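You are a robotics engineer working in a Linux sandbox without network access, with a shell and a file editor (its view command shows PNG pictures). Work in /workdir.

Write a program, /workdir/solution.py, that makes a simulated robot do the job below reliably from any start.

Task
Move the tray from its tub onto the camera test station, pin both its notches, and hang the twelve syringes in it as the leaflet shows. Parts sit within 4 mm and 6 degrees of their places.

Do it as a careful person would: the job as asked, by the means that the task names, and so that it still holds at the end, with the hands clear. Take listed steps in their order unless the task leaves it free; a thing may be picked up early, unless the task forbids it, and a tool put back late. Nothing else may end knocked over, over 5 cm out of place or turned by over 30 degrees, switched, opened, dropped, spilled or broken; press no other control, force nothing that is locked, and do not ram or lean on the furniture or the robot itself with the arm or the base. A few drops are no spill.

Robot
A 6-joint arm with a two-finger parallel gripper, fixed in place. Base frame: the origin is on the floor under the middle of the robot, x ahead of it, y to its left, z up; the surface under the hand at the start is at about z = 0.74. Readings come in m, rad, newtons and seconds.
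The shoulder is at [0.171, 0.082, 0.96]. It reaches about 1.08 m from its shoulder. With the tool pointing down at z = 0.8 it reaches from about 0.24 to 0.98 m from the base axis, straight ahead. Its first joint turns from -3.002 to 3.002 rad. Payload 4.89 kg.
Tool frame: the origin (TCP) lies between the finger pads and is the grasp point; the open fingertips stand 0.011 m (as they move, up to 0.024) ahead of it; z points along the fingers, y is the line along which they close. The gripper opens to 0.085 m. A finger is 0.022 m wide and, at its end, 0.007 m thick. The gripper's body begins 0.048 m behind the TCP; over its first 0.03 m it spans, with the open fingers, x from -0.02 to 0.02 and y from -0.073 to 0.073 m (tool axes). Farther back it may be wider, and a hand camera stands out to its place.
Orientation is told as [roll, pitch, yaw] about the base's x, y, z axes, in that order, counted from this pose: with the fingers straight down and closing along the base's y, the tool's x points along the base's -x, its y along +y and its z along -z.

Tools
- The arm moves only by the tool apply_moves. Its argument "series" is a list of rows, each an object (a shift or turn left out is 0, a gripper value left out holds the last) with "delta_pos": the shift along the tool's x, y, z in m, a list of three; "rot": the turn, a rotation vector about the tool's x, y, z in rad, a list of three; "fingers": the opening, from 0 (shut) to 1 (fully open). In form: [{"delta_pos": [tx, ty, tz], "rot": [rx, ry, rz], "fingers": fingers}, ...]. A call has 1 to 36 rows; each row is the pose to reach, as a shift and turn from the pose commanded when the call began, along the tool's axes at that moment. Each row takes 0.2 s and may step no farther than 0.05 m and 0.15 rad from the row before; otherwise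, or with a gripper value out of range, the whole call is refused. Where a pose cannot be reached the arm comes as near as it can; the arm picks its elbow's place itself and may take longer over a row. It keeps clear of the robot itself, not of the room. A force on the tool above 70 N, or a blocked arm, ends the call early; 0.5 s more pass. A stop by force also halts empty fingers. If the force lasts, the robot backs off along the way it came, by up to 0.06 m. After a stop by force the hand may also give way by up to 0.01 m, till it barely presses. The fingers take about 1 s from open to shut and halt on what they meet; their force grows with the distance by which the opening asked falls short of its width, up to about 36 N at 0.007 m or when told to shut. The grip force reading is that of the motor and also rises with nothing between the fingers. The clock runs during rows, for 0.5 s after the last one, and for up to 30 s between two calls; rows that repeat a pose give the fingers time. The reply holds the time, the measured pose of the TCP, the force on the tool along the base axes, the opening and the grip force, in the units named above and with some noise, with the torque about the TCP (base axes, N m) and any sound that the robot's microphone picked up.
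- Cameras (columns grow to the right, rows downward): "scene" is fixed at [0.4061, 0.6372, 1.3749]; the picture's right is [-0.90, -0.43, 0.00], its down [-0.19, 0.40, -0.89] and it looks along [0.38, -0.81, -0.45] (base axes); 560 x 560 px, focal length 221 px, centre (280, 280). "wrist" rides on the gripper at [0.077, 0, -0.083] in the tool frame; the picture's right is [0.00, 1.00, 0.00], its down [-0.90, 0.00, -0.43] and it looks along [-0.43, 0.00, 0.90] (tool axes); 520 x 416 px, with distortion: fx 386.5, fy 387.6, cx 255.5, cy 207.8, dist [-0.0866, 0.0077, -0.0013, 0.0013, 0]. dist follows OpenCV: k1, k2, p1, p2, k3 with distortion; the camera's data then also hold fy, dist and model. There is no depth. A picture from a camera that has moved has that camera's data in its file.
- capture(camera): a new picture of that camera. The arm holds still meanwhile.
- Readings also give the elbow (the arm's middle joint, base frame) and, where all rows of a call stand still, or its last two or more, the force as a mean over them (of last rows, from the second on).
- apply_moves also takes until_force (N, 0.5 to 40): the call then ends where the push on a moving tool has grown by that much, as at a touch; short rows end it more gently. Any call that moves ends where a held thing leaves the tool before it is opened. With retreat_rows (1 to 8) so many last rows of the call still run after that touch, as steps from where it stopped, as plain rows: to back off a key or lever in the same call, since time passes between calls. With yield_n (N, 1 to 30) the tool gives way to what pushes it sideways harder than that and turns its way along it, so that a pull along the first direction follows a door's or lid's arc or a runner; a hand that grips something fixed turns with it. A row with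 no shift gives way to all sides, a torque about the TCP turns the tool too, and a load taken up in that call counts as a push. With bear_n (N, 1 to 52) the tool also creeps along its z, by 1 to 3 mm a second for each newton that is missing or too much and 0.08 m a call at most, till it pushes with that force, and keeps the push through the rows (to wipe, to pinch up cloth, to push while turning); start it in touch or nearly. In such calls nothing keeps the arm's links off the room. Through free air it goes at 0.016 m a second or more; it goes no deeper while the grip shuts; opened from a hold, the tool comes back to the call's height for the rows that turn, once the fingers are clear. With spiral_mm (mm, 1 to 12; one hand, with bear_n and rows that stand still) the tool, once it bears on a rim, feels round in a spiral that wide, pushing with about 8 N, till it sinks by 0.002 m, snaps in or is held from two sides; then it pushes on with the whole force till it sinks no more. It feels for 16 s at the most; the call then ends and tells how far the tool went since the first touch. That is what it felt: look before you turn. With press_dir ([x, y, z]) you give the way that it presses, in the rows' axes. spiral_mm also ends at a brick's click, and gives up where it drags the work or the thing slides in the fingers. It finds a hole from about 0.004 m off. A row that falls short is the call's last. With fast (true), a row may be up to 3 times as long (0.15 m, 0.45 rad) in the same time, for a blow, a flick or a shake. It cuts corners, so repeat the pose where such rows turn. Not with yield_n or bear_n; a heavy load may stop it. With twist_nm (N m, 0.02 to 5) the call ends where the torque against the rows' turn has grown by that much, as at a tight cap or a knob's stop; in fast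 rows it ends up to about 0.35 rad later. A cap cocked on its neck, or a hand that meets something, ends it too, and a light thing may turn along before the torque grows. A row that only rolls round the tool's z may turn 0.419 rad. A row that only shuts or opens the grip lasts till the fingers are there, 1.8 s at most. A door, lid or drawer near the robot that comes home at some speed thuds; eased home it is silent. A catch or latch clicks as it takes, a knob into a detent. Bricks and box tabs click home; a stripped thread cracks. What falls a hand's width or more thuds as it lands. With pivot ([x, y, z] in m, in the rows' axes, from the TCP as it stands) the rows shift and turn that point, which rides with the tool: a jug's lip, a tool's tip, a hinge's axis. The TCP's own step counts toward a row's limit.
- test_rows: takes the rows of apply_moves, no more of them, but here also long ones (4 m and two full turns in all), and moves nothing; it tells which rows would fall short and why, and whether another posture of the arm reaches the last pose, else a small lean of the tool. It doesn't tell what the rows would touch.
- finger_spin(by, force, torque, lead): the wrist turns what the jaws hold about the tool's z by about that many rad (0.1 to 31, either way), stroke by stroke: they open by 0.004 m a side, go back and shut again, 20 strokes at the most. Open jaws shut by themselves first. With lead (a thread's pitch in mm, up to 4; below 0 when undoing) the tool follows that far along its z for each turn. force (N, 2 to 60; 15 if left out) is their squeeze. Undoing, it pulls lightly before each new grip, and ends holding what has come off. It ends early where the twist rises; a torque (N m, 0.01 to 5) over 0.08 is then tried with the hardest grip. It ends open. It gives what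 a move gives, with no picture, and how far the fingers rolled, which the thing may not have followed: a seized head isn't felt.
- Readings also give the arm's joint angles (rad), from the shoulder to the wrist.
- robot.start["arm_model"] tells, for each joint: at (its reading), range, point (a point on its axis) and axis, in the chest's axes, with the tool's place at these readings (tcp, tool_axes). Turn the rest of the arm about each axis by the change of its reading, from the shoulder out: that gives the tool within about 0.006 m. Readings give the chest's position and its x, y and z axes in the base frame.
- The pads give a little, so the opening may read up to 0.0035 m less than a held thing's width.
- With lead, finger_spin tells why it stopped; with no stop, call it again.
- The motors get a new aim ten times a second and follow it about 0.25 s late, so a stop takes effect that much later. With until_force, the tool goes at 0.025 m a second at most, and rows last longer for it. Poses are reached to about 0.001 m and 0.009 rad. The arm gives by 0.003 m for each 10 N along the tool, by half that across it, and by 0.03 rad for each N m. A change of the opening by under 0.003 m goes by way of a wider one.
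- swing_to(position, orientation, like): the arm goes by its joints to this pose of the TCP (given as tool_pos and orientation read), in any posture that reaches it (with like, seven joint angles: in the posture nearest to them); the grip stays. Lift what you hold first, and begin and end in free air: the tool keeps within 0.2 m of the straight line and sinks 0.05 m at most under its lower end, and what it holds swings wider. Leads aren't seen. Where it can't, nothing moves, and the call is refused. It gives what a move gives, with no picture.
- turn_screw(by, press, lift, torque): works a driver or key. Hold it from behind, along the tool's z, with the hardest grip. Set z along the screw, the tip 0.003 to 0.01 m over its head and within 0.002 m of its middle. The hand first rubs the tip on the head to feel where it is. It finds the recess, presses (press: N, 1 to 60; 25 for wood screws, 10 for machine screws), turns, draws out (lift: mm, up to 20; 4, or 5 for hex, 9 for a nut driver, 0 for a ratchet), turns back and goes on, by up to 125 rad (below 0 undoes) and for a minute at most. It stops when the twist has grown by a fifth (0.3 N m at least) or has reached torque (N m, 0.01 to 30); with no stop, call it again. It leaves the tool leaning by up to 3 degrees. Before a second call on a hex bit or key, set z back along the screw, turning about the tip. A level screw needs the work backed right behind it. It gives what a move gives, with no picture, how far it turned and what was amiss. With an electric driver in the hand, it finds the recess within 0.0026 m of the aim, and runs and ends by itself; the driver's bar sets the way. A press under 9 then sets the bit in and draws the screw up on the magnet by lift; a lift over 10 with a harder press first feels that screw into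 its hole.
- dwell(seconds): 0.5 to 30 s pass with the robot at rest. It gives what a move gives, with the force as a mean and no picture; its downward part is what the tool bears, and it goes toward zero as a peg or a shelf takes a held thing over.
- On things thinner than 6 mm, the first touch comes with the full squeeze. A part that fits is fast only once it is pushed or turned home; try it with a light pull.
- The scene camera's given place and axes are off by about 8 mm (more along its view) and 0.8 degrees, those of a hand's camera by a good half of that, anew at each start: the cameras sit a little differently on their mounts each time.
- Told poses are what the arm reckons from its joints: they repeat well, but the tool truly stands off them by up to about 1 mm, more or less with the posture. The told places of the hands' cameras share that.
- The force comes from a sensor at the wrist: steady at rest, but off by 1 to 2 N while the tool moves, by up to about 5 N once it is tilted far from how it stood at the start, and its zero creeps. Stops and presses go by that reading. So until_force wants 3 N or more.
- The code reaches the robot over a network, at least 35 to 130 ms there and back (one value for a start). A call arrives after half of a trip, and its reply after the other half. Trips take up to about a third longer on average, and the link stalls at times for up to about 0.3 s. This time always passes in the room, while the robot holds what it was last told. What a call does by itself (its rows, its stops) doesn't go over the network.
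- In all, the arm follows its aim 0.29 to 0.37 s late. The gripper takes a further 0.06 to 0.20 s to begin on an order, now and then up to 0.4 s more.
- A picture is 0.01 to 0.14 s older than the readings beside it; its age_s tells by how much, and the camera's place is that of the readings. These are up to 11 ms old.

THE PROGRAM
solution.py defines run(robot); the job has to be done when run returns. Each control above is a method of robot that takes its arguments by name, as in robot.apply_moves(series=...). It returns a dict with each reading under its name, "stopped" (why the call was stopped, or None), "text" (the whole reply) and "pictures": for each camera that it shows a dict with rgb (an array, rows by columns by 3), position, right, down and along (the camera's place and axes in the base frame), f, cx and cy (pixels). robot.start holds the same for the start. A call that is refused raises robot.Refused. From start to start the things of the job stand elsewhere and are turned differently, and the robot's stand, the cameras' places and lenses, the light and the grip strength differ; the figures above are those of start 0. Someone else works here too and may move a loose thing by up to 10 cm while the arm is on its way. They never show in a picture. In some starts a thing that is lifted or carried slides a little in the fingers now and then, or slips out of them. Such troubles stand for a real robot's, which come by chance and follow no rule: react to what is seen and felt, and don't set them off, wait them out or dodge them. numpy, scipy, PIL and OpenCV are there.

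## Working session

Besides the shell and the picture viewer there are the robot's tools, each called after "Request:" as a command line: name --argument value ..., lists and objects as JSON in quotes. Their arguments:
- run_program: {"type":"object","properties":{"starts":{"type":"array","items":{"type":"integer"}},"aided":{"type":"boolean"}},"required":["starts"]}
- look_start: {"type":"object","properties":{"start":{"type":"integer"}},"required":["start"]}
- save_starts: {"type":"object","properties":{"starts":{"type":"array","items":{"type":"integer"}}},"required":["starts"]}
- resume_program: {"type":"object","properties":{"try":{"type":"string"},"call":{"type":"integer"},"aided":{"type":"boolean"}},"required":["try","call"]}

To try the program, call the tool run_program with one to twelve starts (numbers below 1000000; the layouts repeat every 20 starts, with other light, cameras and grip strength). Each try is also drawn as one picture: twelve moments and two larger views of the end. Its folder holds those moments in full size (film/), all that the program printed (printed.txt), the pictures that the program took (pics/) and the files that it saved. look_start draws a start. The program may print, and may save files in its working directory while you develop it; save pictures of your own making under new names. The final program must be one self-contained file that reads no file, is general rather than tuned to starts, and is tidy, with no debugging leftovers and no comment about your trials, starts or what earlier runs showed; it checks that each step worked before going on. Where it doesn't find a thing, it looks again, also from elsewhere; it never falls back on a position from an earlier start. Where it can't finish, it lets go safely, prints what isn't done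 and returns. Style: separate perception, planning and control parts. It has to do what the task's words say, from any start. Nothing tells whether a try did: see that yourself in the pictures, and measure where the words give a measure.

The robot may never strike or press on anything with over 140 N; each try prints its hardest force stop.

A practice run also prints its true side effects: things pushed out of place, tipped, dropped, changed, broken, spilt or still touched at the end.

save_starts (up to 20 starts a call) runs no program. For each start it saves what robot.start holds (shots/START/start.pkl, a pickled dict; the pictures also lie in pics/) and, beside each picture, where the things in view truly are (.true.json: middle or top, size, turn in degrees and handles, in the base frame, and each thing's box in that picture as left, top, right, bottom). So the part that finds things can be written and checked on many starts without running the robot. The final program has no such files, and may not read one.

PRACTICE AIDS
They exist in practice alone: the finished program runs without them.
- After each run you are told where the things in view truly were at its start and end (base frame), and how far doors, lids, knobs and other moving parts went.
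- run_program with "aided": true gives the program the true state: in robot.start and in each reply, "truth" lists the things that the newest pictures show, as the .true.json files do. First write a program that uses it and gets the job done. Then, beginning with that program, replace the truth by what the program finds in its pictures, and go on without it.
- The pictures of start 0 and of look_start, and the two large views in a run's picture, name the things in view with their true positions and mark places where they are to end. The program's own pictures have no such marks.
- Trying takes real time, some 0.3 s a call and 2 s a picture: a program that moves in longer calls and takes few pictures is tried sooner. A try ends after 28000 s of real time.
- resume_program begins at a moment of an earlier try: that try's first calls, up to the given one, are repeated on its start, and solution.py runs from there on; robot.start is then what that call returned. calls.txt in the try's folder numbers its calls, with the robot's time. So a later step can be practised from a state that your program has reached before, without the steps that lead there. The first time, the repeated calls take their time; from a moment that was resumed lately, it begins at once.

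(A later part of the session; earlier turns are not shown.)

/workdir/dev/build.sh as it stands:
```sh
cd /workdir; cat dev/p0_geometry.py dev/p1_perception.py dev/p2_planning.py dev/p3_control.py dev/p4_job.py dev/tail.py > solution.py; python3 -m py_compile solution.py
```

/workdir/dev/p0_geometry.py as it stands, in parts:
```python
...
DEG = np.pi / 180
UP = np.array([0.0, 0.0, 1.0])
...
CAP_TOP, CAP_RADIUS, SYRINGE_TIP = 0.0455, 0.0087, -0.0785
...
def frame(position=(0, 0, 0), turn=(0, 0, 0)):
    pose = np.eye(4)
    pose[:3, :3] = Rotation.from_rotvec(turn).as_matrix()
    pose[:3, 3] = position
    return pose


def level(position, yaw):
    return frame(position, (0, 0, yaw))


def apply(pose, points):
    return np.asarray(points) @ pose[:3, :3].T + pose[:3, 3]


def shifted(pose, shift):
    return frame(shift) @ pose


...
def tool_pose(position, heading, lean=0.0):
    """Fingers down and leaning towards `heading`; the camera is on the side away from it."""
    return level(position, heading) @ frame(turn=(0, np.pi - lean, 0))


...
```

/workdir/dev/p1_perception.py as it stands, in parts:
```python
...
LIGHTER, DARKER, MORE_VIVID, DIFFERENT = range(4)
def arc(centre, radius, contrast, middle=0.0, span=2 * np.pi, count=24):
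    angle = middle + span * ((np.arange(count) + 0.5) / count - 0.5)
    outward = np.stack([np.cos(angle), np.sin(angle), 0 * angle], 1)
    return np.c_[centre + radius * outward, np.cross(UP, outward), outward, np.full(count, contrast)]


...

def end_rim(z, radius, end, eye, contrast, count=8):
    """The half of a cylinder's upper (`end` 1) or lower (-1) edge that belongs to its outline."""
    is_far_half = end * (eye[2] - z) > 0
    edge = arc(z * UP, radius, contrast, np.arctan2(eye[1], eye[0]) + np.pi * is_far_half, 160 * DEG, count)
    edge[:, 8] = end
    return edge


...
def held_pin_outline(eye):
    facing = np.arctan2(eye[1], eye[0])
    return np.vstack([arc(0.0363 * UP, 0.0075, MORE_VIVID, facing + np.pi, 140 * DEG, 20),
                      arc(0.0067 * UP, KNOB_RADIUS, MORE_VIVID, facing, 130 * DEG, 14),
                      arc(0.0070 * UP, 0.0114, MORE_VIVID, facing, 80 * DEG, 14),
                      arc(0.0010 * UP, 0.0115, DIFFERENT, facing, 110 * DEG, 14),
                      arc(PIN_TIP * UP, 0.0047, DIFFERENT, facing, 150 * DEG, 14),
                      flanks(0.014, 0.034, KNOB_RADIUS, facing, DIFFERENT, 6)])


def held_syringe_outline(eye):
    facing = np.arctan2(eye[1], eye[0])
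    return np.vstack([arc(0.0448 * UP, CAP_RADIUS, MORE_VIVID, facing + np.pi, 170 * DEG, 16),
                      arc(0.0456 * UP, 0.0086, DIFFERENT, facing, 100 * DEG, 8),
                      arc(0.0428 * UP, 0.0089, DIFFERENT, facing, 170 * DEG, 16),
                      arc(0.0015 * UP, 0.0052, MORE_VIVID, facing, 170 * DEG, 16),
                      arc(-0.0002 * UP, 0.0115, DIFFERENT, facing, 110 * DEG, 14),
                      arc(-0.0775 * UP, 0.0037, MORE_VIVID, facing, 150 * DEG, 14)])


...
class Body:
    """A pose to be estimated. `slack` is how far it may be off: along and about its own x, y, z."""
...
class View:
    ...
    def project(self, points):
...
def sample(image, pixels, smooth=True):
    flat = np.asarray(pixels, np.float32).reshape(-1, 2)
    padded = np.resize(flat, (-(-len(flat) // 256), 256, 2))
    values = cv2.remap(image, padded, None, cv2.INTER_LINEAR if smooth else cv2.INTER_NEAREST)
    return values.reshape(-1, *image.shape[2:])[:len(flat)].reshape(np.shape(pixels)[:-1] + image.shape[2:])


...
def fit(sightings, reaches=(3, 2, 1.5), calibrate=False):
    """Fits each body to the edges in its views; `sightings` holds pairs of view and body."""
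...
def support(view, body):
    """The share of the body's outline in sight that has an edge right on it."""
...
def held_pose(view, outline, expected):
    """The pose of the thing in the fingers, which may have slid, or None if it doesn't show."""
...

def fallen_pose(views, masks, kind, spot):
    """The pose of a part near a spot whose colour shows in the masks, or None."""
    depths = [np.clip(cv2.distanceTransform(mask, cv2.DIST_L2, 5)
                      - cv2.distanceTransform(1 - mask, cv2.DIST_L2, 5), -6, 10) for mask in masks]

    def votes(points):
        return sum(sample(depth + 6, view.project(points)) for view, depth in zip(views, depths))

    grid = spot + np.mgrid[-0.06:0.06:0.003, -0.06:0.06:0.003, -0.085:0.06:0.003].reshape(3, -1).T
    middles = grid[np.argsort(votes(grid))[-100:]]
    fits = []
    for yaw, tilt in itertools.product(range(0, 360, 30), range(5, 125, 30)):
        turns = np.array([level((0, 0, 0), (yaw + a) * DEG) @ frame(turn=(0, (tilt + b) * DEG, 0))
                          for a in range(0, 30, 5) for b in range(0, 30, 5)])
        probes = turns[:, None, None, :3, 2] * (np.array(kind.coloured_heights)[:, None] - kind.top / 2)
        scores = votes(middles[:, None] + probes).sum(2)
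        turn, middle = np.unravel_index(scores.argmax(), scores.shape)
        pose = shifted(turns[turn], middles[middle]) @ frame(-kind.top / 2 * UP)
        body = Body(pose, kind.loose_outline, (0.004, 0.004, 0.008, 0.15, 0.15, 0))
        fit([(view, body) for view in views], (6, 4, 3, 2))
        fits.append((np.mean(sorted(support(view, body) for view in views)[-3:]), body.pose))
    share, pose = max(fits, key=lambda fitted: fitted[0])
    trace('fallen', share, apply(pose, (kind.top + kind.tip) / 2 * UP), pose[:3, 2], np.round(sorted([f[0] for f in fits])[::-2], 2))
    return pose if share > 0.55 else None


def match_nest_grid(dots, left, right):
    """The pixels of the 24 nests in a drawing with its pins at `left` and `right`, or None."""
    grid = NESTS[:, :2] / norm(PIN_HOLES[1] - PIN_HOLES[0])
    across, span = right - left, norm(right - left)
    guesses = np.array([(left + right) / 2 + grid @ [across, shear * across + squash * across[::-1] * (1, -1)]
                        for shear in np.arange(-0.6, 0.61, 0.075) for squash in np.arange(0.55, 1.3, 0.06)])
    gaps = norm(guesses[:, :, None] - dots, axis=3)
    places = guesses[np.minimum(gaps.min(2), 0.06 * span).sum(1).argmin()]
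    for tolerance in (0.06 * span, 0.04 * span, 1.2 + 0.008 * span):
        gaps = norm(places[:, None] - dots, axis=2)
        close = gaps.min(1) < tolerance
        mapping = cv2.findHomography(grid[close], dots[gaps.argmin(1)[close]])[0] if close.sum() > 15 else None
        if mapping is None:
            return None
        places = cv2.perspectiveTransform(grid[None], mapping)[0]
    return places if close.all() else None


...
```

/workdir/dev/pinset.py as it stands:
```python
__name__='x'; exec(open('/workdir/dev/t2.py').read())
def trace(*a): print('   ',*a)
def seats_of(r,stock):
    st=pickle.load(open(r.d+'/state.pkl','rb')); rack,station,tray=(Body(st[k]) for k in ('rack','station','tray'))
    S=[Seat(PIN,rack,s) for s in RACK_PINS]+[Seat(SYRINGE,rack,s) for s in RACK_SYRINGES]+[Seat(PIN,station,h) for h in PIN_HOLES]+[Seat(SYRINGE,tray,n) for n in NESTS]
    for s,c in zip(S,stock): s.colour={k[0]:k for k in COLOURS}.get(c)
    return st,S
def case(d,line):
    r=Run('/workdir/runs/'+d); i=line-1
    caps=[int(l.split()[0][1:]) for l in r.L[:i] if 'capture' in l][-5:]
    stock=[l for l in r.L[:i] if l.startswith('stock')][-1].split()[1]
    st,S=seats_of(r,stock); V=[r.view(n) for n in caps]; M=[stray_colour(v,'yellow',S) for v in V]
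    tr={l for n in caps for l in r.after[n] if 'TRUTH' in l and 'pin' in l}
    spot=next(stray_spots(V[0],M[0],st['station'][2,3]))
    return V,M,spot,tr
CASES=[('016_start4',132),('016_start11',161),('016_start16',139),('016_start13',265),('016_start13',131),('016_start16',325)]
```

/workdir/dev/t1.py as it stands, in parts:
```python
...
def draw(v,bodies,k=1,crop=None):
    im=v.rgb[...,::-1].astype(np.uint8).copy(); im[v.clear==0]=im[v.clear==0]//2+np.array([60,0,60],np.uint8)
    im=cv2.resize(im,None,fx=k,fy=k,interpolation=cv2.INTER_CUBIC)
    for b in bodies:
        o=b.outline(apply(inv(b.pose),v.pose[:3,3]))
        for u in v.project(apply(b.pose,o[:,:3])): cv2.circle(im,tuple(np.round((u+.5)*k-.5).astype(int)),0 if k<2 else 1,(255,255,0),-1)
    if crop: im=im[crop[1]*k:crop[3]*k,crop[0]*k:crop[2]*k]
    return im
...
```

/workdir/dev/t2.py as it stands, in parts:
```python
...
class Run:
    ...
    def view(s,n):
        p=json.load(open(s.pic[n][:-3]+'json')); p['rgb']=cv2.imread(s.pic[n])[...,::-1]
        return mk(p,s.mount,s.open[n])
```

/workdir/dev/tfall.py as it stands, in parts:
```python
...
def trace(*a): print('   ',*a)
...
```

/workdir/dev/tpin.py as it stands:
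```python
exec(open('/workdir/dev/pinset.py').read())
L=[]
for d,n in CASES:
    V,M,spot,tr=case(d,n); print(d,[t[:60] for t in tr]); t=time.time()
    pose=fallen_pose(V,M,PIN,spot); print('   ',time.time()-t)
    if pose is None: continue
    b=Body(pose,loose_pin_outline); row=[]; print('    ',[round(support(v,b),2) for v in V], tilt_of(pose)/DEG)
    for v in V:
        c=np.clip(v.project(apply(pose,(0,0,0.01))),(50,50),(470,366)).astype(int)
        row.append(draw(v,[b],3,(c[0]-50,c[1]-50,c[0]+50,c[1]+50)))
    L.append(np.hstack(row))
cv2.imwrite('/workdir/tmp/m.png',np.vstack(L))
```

View /workdir/tmp/m1.png

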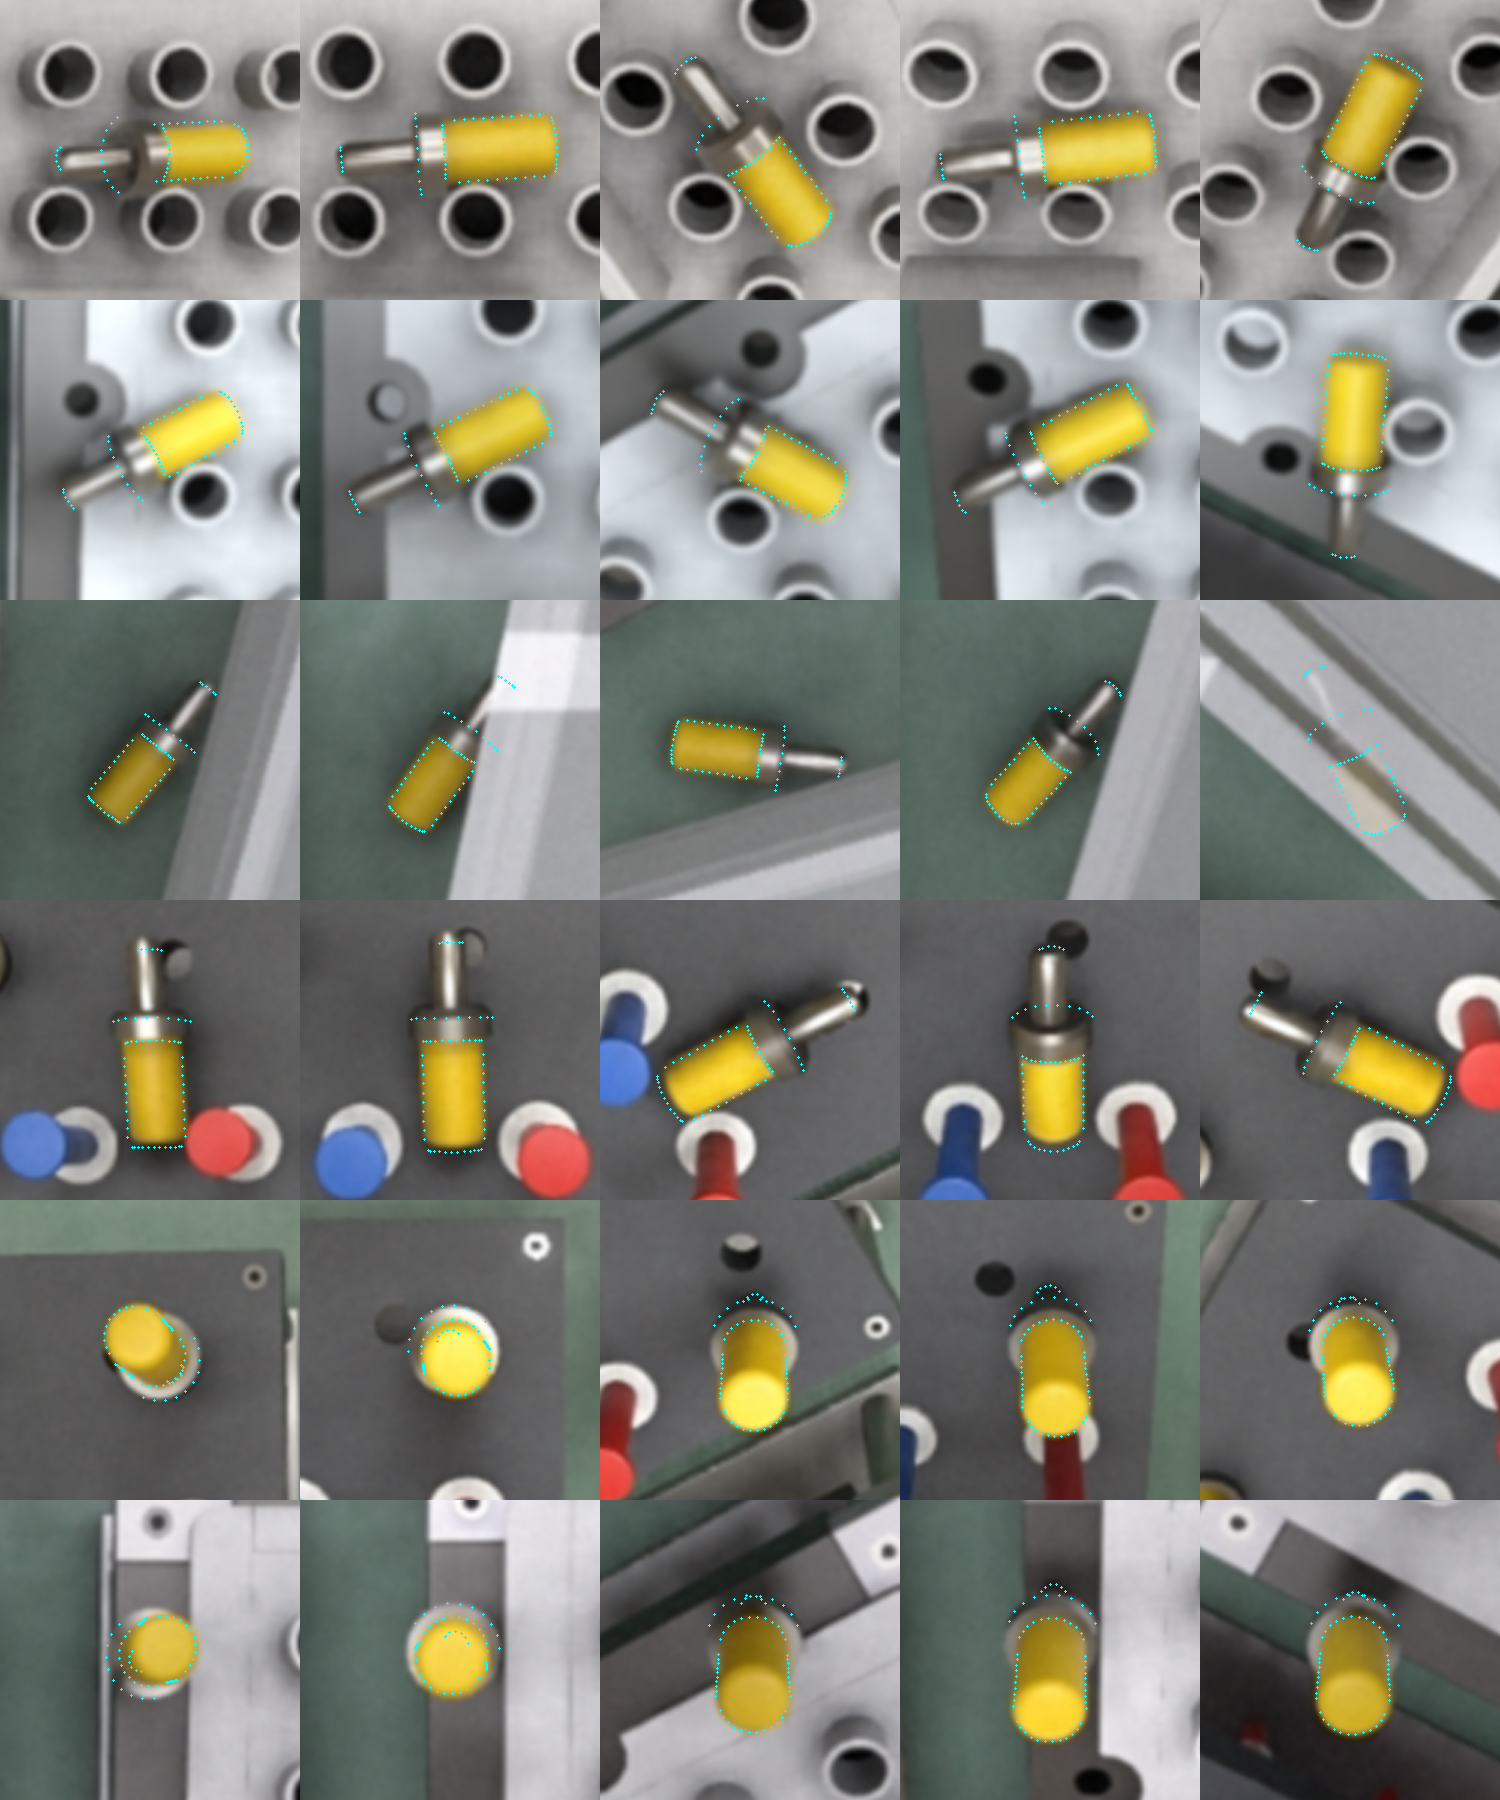

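```bash
cd /workdir; python3 - <<'EOF'
p='dev/p1_perception.py'; s=open(p).read()
old=s[s.index("def fallen_pose("):s.index("def match_nest_grid")]
new='''def poses_by_colour(views, masks, kind, spot):
    """For each sector of directions, the pose near a spot that puts a part's coloured length into the masks."""
    depths = [np.clip(cv2.distanceTransform(mask, cv2.DIST_L2, 5)
                      - cv2.distanceTransform(1 - mask, cv2.DIST_L2, 5), -6, 10) for mask in masks]

    def votes(points):
        return sum(sample(depth + 6, view.project(points)) for view, depth in zip(views, depths))

    grid = spot + np.mgrid[-0.06:0.06:0.003, -0.06:0.06:0.003, -0.085:0.06:0.003].reshape(3, -1).T
    middles = grid[np.argsort(votes(grid))[-100:]]
    for yaw, tilt in itertools.product(range(0, 360, 30), range(5, 125, 30)):
        turns = np.array([level((0, 0, 0), (yaw + a) * DEG) @ frame(turn=(0, (tilt + b) * DEG, 0))
                          for a in range(0, 30, 5) for b in range(0, 30, 5)])
        probes = turns[:, None, None, :3, 2] * (np.array(kind.coloured_heights)[:, None] - kind.top / 2)
        scores = votes(middles[:, None] + probes).sum(2)
        turn, middle = np.unravel_index(scores.argmax(), scores.shape)
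        yield shifted(turns[turn], middles[middle]) @ frame(-kind.top / 2 * UP)


def fallen_pose(views, masks, kind, spot):
    """The pose of a part near a spot whose colour shows in the masks, or None."""

    def ranked_fits(poses):
        bodies = [Body(pose, kind.loose_outline, (0.004, 0.004, 0.008, 0.15, 0.15, 0)) for pose in poses]
        for body in bodies:
            fit([(view, body) for view in views], (6, 4, 3, 2))
        shares = [np.mean(sorted(support(view, body) for view in views)[-3:]) for body in bodies]
        return [(bodies[k].pose, shares[k]) for k in np.argsort(shares)[::-1]]

    rough = ranked_fits(poses_by_colour(views, masks, kind, spot))[:5]
    pose, share = ranked_fits(pose @ frame(z * UP) for pose, _ in rough for z in (-0.003, 0, 0.003))[0]
    trace('fallen', share, apply(pose, (kind.top + kind.tip) / 2 * UP), pose[:3, 2], np.round([f[1] for f in rough], 2))
    return pose if share > 0.68 else None


'''
s=s.replace(old,new); open(p,'w').write(s)
EOF
python3 dev/tpin.py; python3 dev/tfall.py | grep fallen| cut -c1-260; sed -n 132,214p runs/016_start13/log.txt | grep -v TRUTH | cut -c1-200 | head -50
```

```text
016_start4 ["TRUTH locating pin [ 0.63  -0.086  0.841] -45.0 96 {'size': "]
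    fallen 0.8555555555555555 [ 0.6317 -0.0846  0.8421] [ 0.6643  0.7305 -0.1581] [0.87 0.66 0.64 0.61 0.54]
    4.104282855987549
     [np.float64(0.5), np.float64(0.8), np.float64(0.85), np.float64(0.9), np.float64(0.82)] 99.0951209930446
016_start11 ["TRUTH locating pin [ 0.698 -0.312  0.841] 160.0 96 {'size': "]
    fallen 0.8666666666666667 [ 0.6969 -0.311   0.842 ] [ 0.3401  0.9244 -0.1728] [0.84 0.74 0.7  0.67 0.66]
    3.567934513092041
     [np.float64(0.82), np.float64(0.82), np.float64(0.83), np.float64(0.88), np.float64(0.88)] 99.95027069596902
016_start16 ["TRUTH locating pin [0.604 0.094 0.751] 52.0 96 {'size': [0.0"]
    fallen 0.9222222222222222 [0.6048 0.0939 0.7507] [ 0.811  -0.5626 -0.1606] [0.93 0.91 0.77 0.76 0.68]
    3.4826343059539795
     [np.float64(0.97), np.float64(0.83), np.float64(0.93), np.float64(0.87), np.float64(0.6)] 99.24187647162395
016_start13 ["TRUTH locating pin [ 0.527 -0.343  0.843] -131.0 96 {'size':"]
    fallen 0.9055555555555556 [ 0.5274 -0.3435  0.8437] [ 0.7156 -0.6827 -0.1474] [0.63 0.59 0.59 0.59 0.58]
    3.0457563400268555
     [np.float64(0.88), np.float64(0.92), np.float64(0.9), np.float64(0.85), np.float64(0.9)] 98.47385137483967
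016_start13 ['TRUTH locating pin [ 0.527 -0.314  0.861] 46.0 0']
    fallen 0.9111111111111111 [ 0.5265 -0.3142  0.8627] [0.0052 0.0049 1.    ] [0.91 0.91 0.91 0.91 0.91]
    3.2082583904266357
     [np.float64(0.82), np.float64(0.97), np.float64(0.82), np.float64(0.95), np.float64(0.75)] 0.41070769843676364
016_start16 ["TRUTH locating pin [0.604 0.094 0.751] 52.0 96 {'size': [0.0", 'TRUTH locating pin [ 0.535 -0.257  0.854] 82.0 0']
    fallen 0.8666666666666666 [ 0.5352 -0.2565  0.8557] [-0.0137 -0.0042  0.9999] [0.87 0.87 0.87 0.87 0.87]
    3.0730509757995605
     [np.float64(0.73), np.float64(0.7), np.float64(0.82), np.float64(0.85), np.float64(0.93)] 0.8228393515803055
    fallen 0.8119658119658121 [ 0.8158 -0.1463  0.8512] [0.3953 0.9169 0.0541] [0.79 0.79 0.65 0.58 0.47]
    fallen 0.8945868945868947 [ 0.8741 -0.2207  0.7506] [-0.9562 -0.282   0.0784] [0.89 0.89 0.66 0.65 0.52]
    fallen 0.8931623931623932 [ 0.4335 -0.2875  0.8434] [-0.7057 -0.7057  0.0633] [0.89 0.88 0.88 0.45 0.44]
    fallen 0.7435897435897436 [ 0.6173 -0.257   0.7509] [ 0.8979 -0.4349  0.0685] [0.74 0.74 0.55 0.48 0.46]
    fallen 0.8034188034188033 [ 0.8722 -0.1146  0.8419] [0.7007 0.7107 0.0629] [0.8  0.79 0.72 0.67 0.66]
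    fallen 0.9316239316239315 [ 0.6798 -0.262   0.8406] [-0.8853 -0.4184  0.2029] [0.94 0.92 0.91 0.91 0.9 ]
    fallen 0.8959186238598003 [ 0.7154 -0.2782  0.8452] [-0.9358  0.2108  0.2824] [0.89 0.68 0.65 0.6  0.58]
    fallen 0.8349358974358975 [ 0.646  -0.2157  0.8408] [-0.0875  0.9913  0.0978] [0.83 0.82 0.76 0.63 0.62]
NOTE rescue [-0.03 -0.11  0.  ] [-0.  0. 33.] lean 0.0 tilt 0.58
   #81 apply_moves t 168.8 [ 0.5261 -0.3132  0.942 ] [ 0.003  0.005 -3.14 ] F [-0.5, 0.4, 0.4] w 0.024 0.0 
   #82 apply_moves t 171.2 [ 0.5265 -0.3141  0.9108] [ 0.014  0.    -3.14 ] F [-0.5, -0.8, -0.2] w 0.024 0.2 
   #83 apply_moves t 173.4 [ 0.5265 -0.314   0.8865] [ 0.01   0.009 -3.14 ] F [0.4, 0.1, -0.5] w 0.024 0.2 
   #84 apply_moves t 174.9 [ 0.5265 -0.314   0.8865] [ 0.01   0.009 -3.14 ] F [0.4, 0.2, 0.2] w 0.017 43.9 
   #85 apply_moves t 179.3 [ 0.5263 -0.3134  0.9558] [ 0.01   0.009 -3.14 ] F [-0.1, 0.8, -1.2] w 0.017 43.5 
   #86 apply_moves t 186.4 [ 0.5156 -0.3196  1.0198] [ 0.     0.005 -1.372] F [0.2, -0.3, -1.3] w 0.017 43.5 
   #87 apply_moves t 189.9 [ 0.5128 -0.3215  1.0194] [ 0.002  0.005 -0.789] F [0.1, -0.6, -0.6] w 0.017 43.5 
   #88 apply_moves t 191.6 [ 0.5129 -0.3218  0.9598] [ 0.002  0.005 -0.789] F [-1.1, 0.2, -0.6] w 0.017 43.5 
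   #89 capture
held [ 8.5088 -0.7068 -2.53  ] [ -0.1405 -12.83    -0.0885] 0.525 [ 0.5184 -0.3283  0.9241] True
   #90 apply_moves t 194.2 [ 0.5129 -0.3207  0.9623] [ 0.004  0.227 -0.789] F [-0.6, -0.1, -1.1] w 0.017 43.7 
   #91 capture
held [-0.0323  0.0204 -0.3528] [-0.0274 -0.0259 -0.0012] 0.517 [ 0.5128 -0.3214  0.9252] False
   #92 apply_moves t 196.4 [ 0.5129 -0.3207  0.9623] [ 0.004  0.227 -0.789] F [-0.2, -0.2, -0.9] w 0.017 44.3 
   #93 apply_moves t 200.6 [ 0.5126 -0.3204  0.8964] [ 0.004  0.227 -0.789] F [0.0, 0.2, -0.6] w 0.017 43.8 
   #94 capture
held [ 0.1223  0.0253 -0.3864] [-0.0114 -0.0004 -0.0015] 0.542 [ 0.5126 -0.3212  0.8589] False
local [ 0.3602 -0.1161  0.0591] 0.636
   #95 apply_moves t 202.6 [ 0.5124 -0.3202  0.8945] [ 0.004  0.227 -0.789] F [-0.2, 0.1, -0.7] w 0.017 43.6 
   #96 apply_moves t 204.2 [ 0.5121 -0.3208  0.8857] [ 0.004  0.225 -0.789] F [-0.4, 0.3, 0.8] w 0.017 44.2 stopped in row 5: the force on the tool changed by as much as was asked; the commanded pose 
inserted True [ 0.0349 -0.1746 16.4058]
   #97 apply_moves t 205.3 [ 0.512  -0.3209  0.8962] [ 0.005  0.234 -0.797] F [-0.4, 0.3, -1.4] w 0.017 43.8 
   #98 capture
held [ 0.1356  0.137  -0.2924] [-0.0432  0.004  -0.002 ] 0.6 [ 0.512  -0.3215  0.8584] False
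local [-0.27   -0.2309  0.013 ] 0.0
   #99 apply_moves t 207.0 [ 0.5127 -0.3204  0.8941] [ 0.005  0.234 -0.789] F [-0.2, 0.3, -1.7] w 0.017 43.9 
   #100 apply_moves t 208.6 [ 0.5129 -0.3207  0.8858] [ 0.002  0.225 -0.788] F [-0.9, -0.7, 0.8] w 0.017 43.9 stopped in row 5: the force on the tool changed by as much as was asked; the commanded pos
inserted True [ 0.6638  0.5291 16.2148]
   #101 apply_moves t 209.6 [ 0.5117 -0.321   0.8967] [ 0.005  0.232 -0.789] F [-0.3, 0.5, -1.9] w 0.017 43.8 
   #102 capture
held [-0.1228 -0.3206  0.7563] [-0.0232 -0.0117 -0.0025] 0.638 [ 0.5115 -0.3217  0.8597] False
local [ 0.0546 -0.0984  0.2309] 0.455
   #103 apply_moves t 211.6 [ 0.5141 -0.3219  0.8934] [ 0.005  0.234 -0.789] F [-0.2, 0.1, -1.4] w 0.017 44.1 
   #104 apply_moves t 213.1 [ 0.5142 -0.3223  0.8856] [ 0.003  0.223 -0.798] F [-0.3, 0.0, 0.2] w 0.017 43.9 stopped in row 4: the force on the tool changed by as much as was asked; the commanded pose
inserted True [ 0.7094 -0.0761 16.5412]
   #105 apply_moves t 214.2 [ 0.5137 -0.3214  0.8966] [ 0.006  0.232 -0.789] F [-0.2, 0.2, -1.6] w 0.017 44.1 
   #106 capture
held [-0.039  -0.0031 -0.102 ] [-0.0196 -0.02   -0.0019] 0.638 [ 0.5135 -0.3221  0.8595] False
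local [-0.0798 -0.2634 -0.1235] 0.583
   #107 apply_moves t 216.2 [ 0.5106 -0.3193  0.8931] [ 0.006  0.232 -0.789] F [-0.3, -0.8, -2.1] w 0.017 43.9 
   #108 apply_moves t 217.7 [ 0.5108 -0.3195  0.8856] [ 0.005  0.231 -0.789] F [-0.6, -0.8, 0.1] w 0.017 44.1 stopped in row 5: the force on the tool changed by as much as was asked; the commanded pos
inserted True [ 0.2827 -0.4532 16.557 ]
   #109 apply_moves t 218.8 [ 0.511  -0.3179  0.8963] [ 0.003  0.223 -0.789] F [-0.7, 0.2, -1.5] w 0.017 44.1 
   #110 capture
held [ 0.1042 -0.2404 -0.6704] [-0.0692  0.0008 -0.0036] 0.621 [ 0.5108 -0.3192  0.8585] False
local [-0.0281  0.0311  0.0091] 0.0
   #111 apply_moves t 220.9 [ 0.5137 -0.3191  0.8943] [ 0.005  0.232 -0.789] F [-0.8, 0.1, -1.1] w 0.017 44.3 
   #112 apply_moves t 222.4 [ 0.5139 -0.3193  0.8855] [ 0.007  0.23  -0.789] F [-0.5, 0.2, 0.0] w 0.017 43.9 stopped in row 5: the force on the tool changed by as much as was asked; the commanded pose
inserted True [ 0.4616 -0.2762 15.7853]
```

```bash
cd /workdir; cat > /tmp/b.py <<'EOF'
__name__='x'; exec(open('/workdir/dev/t2.py').read())
def trace(*a): print('   ',*a)
L=[]
for d,ns in (('016_start13',(89,91,94,98)),):
    r=Run('/workdir/runs/'+d)
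    for o in (held_pin_outline,loose_pin_outline):
        row=[]
        for n in ns:
            v=r.view(n); g=tool_pose((0,0,0.033),0,0); p=held_pose(v,o,v.tool@inv(g))
            row.append(draw(v,[Body(p if p is not None else v.tool@inv(g),o)],2,(160,130,350,416)))
        L.append(np.hstack(row))
cv2.imwrite('/workdir/tmp/m.png',np.vstack(L))
EOF
python3 /tmp/b.py
```

```text
    held [-0.3948  0.0712 -1.7474] [-0.0476 -0.0719 -0.0005] 0.9318181818181818 [ 0.5127 -0.3216  0.9256] False
    held [ 0.1504  0.0362 -2.6126] [-0.0483  0.0431  0.001 ] 0.8863636363636364 [ 0.5077 -0.3152  0.928 ] False
    held [-0.0698  0.0668 -2.2479] [-0.0575 -0.0094 -0.0004] 0.9318181818181818 [ 0.5072 -0.3148  0.8626] False
    held [ 0.0142  0.0956 -2.3653] [-0.0362  0.0479  0.0006] 0.9545454545454547 [ 0.5067 -0.3149  0.8622] False
    held [-2.8791  0.0237  4.133 ] [-0.2512 -7.1105 -0.0192] 0.896551724137931 [ 0.5109 -0.3199  0.9315] True
    held [ 0.9715  0.0583 -4.0326] [-0.0061  0.0273  0.0002] 0.47457627118644075 [ 0.5081 -0.3155  0.9264] False
    held [ 0.5981  0.1111 -3.4988] [ 0.0062  0.0289 -0.    ] 0.5084745762711864 [ 0.5075 -0.315   0.8613] False
    held [-0.3127  0.097  -2.8986] [-0.1028  1.3877  0.0151] 0.576271186440678 [ 0.5064 -0.3146  0.8618] True
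```

View /workdir/tmp/m.png

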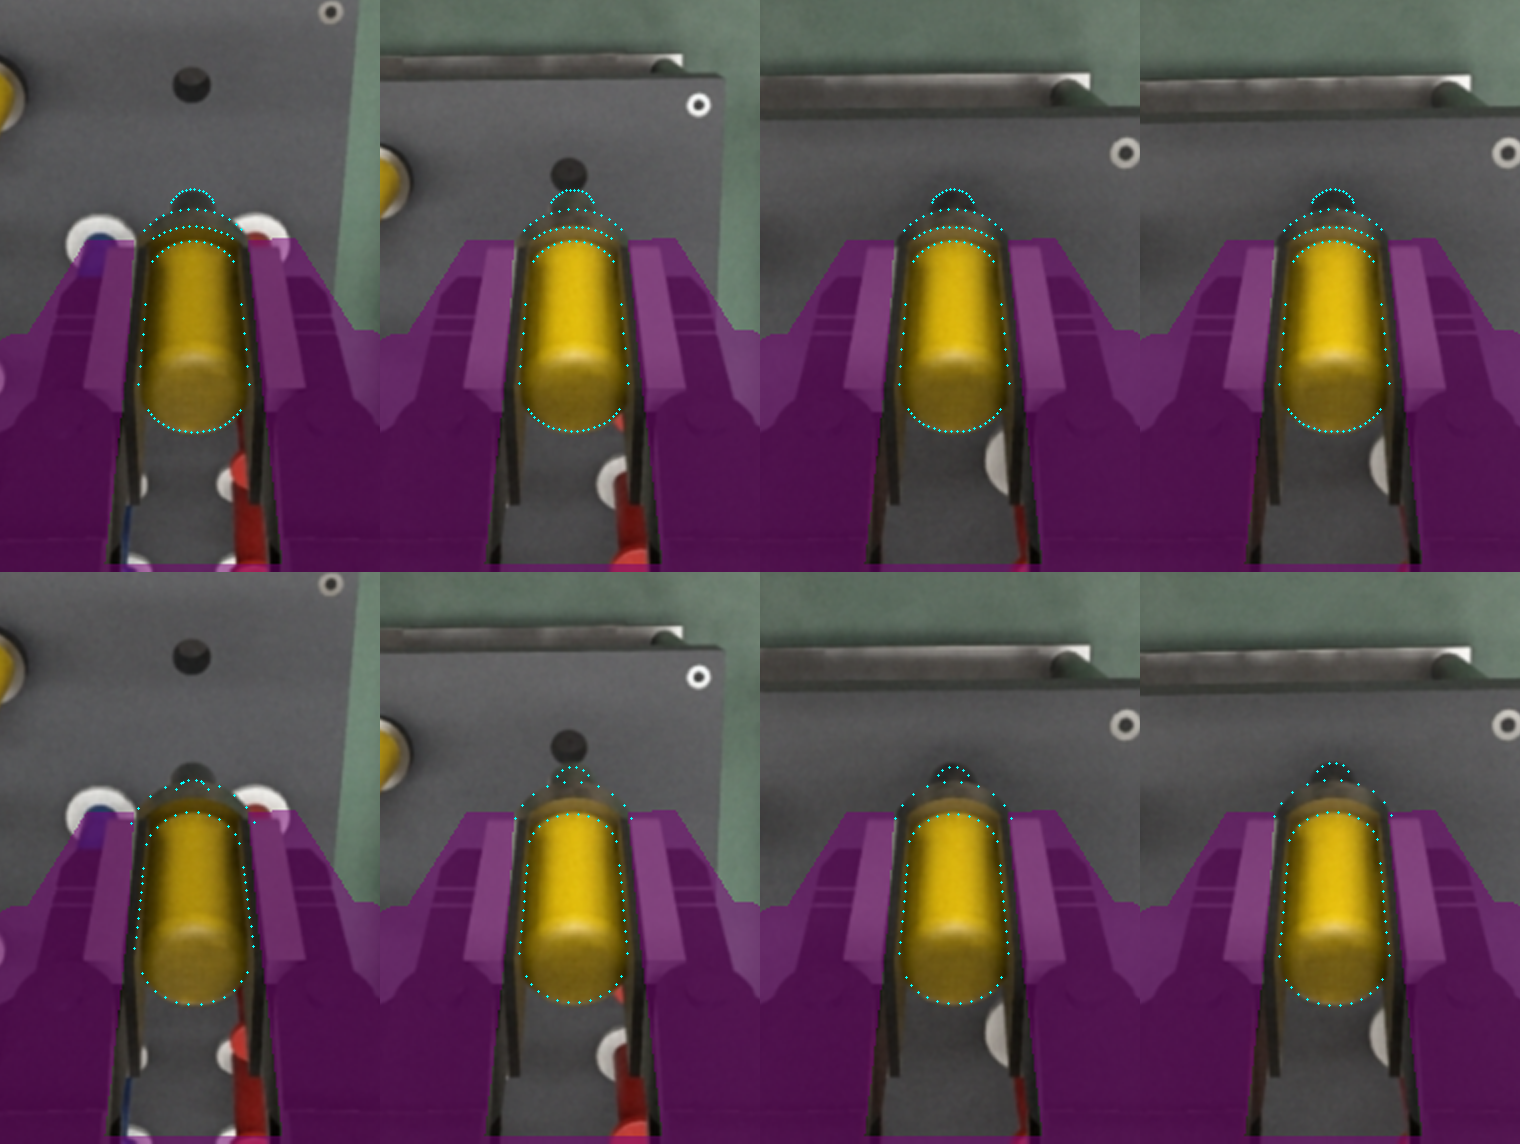

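```bash
cd /workdir; grep -n -E "NOTE rescue" -A32 runs/016_start8/log.txt | grep -v TRUTH | grep -E "NOTE|capture|held|inserted" | cut -c1-200
```

```text
572:NOTE rescue None [-14.6263   0.     -14.    ] lean 90.0 tilt 12.509
585-   #330 capture
588-   #332 capture
591-   #334 capture
594-   #336 capture
597-   #338 capture
600:NOTE rescue [-0.05  -0.055  0.   ] [-14.9704   0.      28.5771] lean 40.0 tilt 47.163
609-   #347 capture
611-held [-0.0482  0.385   0.5443] [ 0.0955 -0.0352  0.0001] 0.554 [ 0.4597 -0.2401  0.9852] False
613-   #349 capture
615-held [-0.1312  0.2061 -0.1848] [ 0.0214 -0.0064 -0.    ] 0.554 [ 0.4606 -0.2395  0.9852] False
618-   #352 capture
620-held [-0.1247 -0.191  -0.0561] [ 0.0351  0.0004 -0.    ] 0.595 [ 0.4594 -0.2404  0.9188] False
624-inserted True [-0.0548  0.5374  0.5775]
628-   #358 capture
631-   #360 capture
780:NOTE rescue [-0.05  -0.055  0.   ] [-9.8394  0.     29.2687] lean 30.0 tilt 49.061
789-   #440 capture
792-held [-0.1089 -0.5164  0.105 ] [-0.0945  0.0715 -0.0003] 0.581 [ 0.4602 -0.2396  0.9859] False
794-   #442 capture
797-held [-0.0974  0.0224  0.1881] [-0.0001  0.08   -0.0002] 0.622 [ 0.4593 -0.2403  0.985 ] False
800-   #445 capture
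803-held [-0.0608  0.2604 -0.0957] [ 0.0173  0.0857 -0.    ] 0.676 [ 0.4605 -0.24    0.9182] False
807-inserted True [-0.4552  0.2082  0.5672]
811-   #451 capture
```

```bash
cd /workdir; python3 - <<'EOF'
p='dev/p1_perception.py'; s=open(p).read()
s=s.replace('''def end_rim(z, radius, end, eye, contrast, count=8):
    """The half of a cylinder's upper (`end` 1) or lower (-1) edge that belongs to its outline."""
    is_far_half = end * (eye[2] - z) > 0
    edge = arc(z * UP, radius, contrast, np.arctan2(eye[1], eye[0]) + np.pi * is_far_half, 160 * DEG, count)''','''def end_rim(z, radius, end, eye, contrast, count=8, span=160 * DEG):
    """The half of a cylinder's upper (`end` 1) or lower (-1) edge that belongs to its outline."""
    is_far_half = end * (eye[2] - z) > 0
    edge = arc(z * UP, radius, contrast, np.arctan2(eye[1], eye[0]) + np.pi * is_far_half, span, count)''')
s=s.replace("arc(0.0363 * UP, 0.0075, MORE_VIVID, facing + np.pi, 140 * DEG, 20),","end_rim(0.0363, 0.0075, 1, eye, MORE_VIVID, 20, 140 * DEG),")
s=s.replace("arc(0.0448 * UP, CAP_RADIUS, MORE_VIVID, facing + np.pi, 170 * DEG, 16),","end_rim(0.0448, CAP_RADIUS, 1, eye, MORE_VIVID, 16, 170 * DEG),")
open(p,'w').write(s)
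EOF
cat > /tmp/b.py <<'EOF'
__name__='x'; exec(open('/workdir/dev/t2.py').read())
def trace(*a): print('   ',*a)
L=[]
r=Run('/workdir/runs/016_start8')
g1=tool_pose((-0.01497,0,0.028577),0,40*DEG); g2=tool_pose((-0.00984,0,0.02927),0,30*DEG)
for o in (held_syringe_outline,loose_syringe_outline):
    row=[]
    for n,g in ((347,g1),(352,g1),(440,g2),(445,g2)):
        v=r.view(n); p=held_pose(v,o,v.tool@inv(g))
        row.append(draw(v,[Body(p if p is not None else v.tool@inv(g),o)],2,(160,0,350,416)))
    L.append(np.hstack(row))
cv2.imwrite('/workdir/tmp/m.png',np.vstack(L))
EOF
python3 /tmp/b.py
```

```text
    held [ 3.8753  0.2354 -0.9053] [-0.2445  2.0602 -0.0024] 0.5476190476190477 [ 0.4626 -0.2426  0.9846] True
    held [-0.0795  0.0257  2.0718] [-0.0159  0.1073 -0.    ] 0.5595238095238095 [ 0.4594 -0.2402  0.9213] False
    held [ 0.137  -0.0394 -0.1847] [ 0.0236  0.035  -0.    ] 0.5853658536585366 [ 0.4605 -0.2398  0.9863] False
    held [ 0.106  -0.0288 -0.2167] [-0.0027  0.0652 -0.    ] 0.5609756097560976 [ 0.4609 -0.2402  0.9185] False
    held [ 0.0825 -0.1682 -0.3072] [ 0.0232 -0.0629  0.0001] 0.5405405405405406 [ 0.4597 -0.2401  0.9851] False
    held [ 0.1011 -0.1325 -0.4223] [ 0.0538 -0.0549  0.0001] 0.5945945945945946 [ 0.4594 -0.2404  0.9188] False
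    held [-0.0405  0.0298 -0.5409] [ 0.0181  0.0435 -0.0002] 0.581081081081081 [ 0.4604 -0.2396  0.9859] False
    held [ 0.0017 -0.0284 -0.5636] [0.0851 0.0609 0.    ] 0.6351351351351351 [ 0.4608 -0.2402  0.9182] False
```

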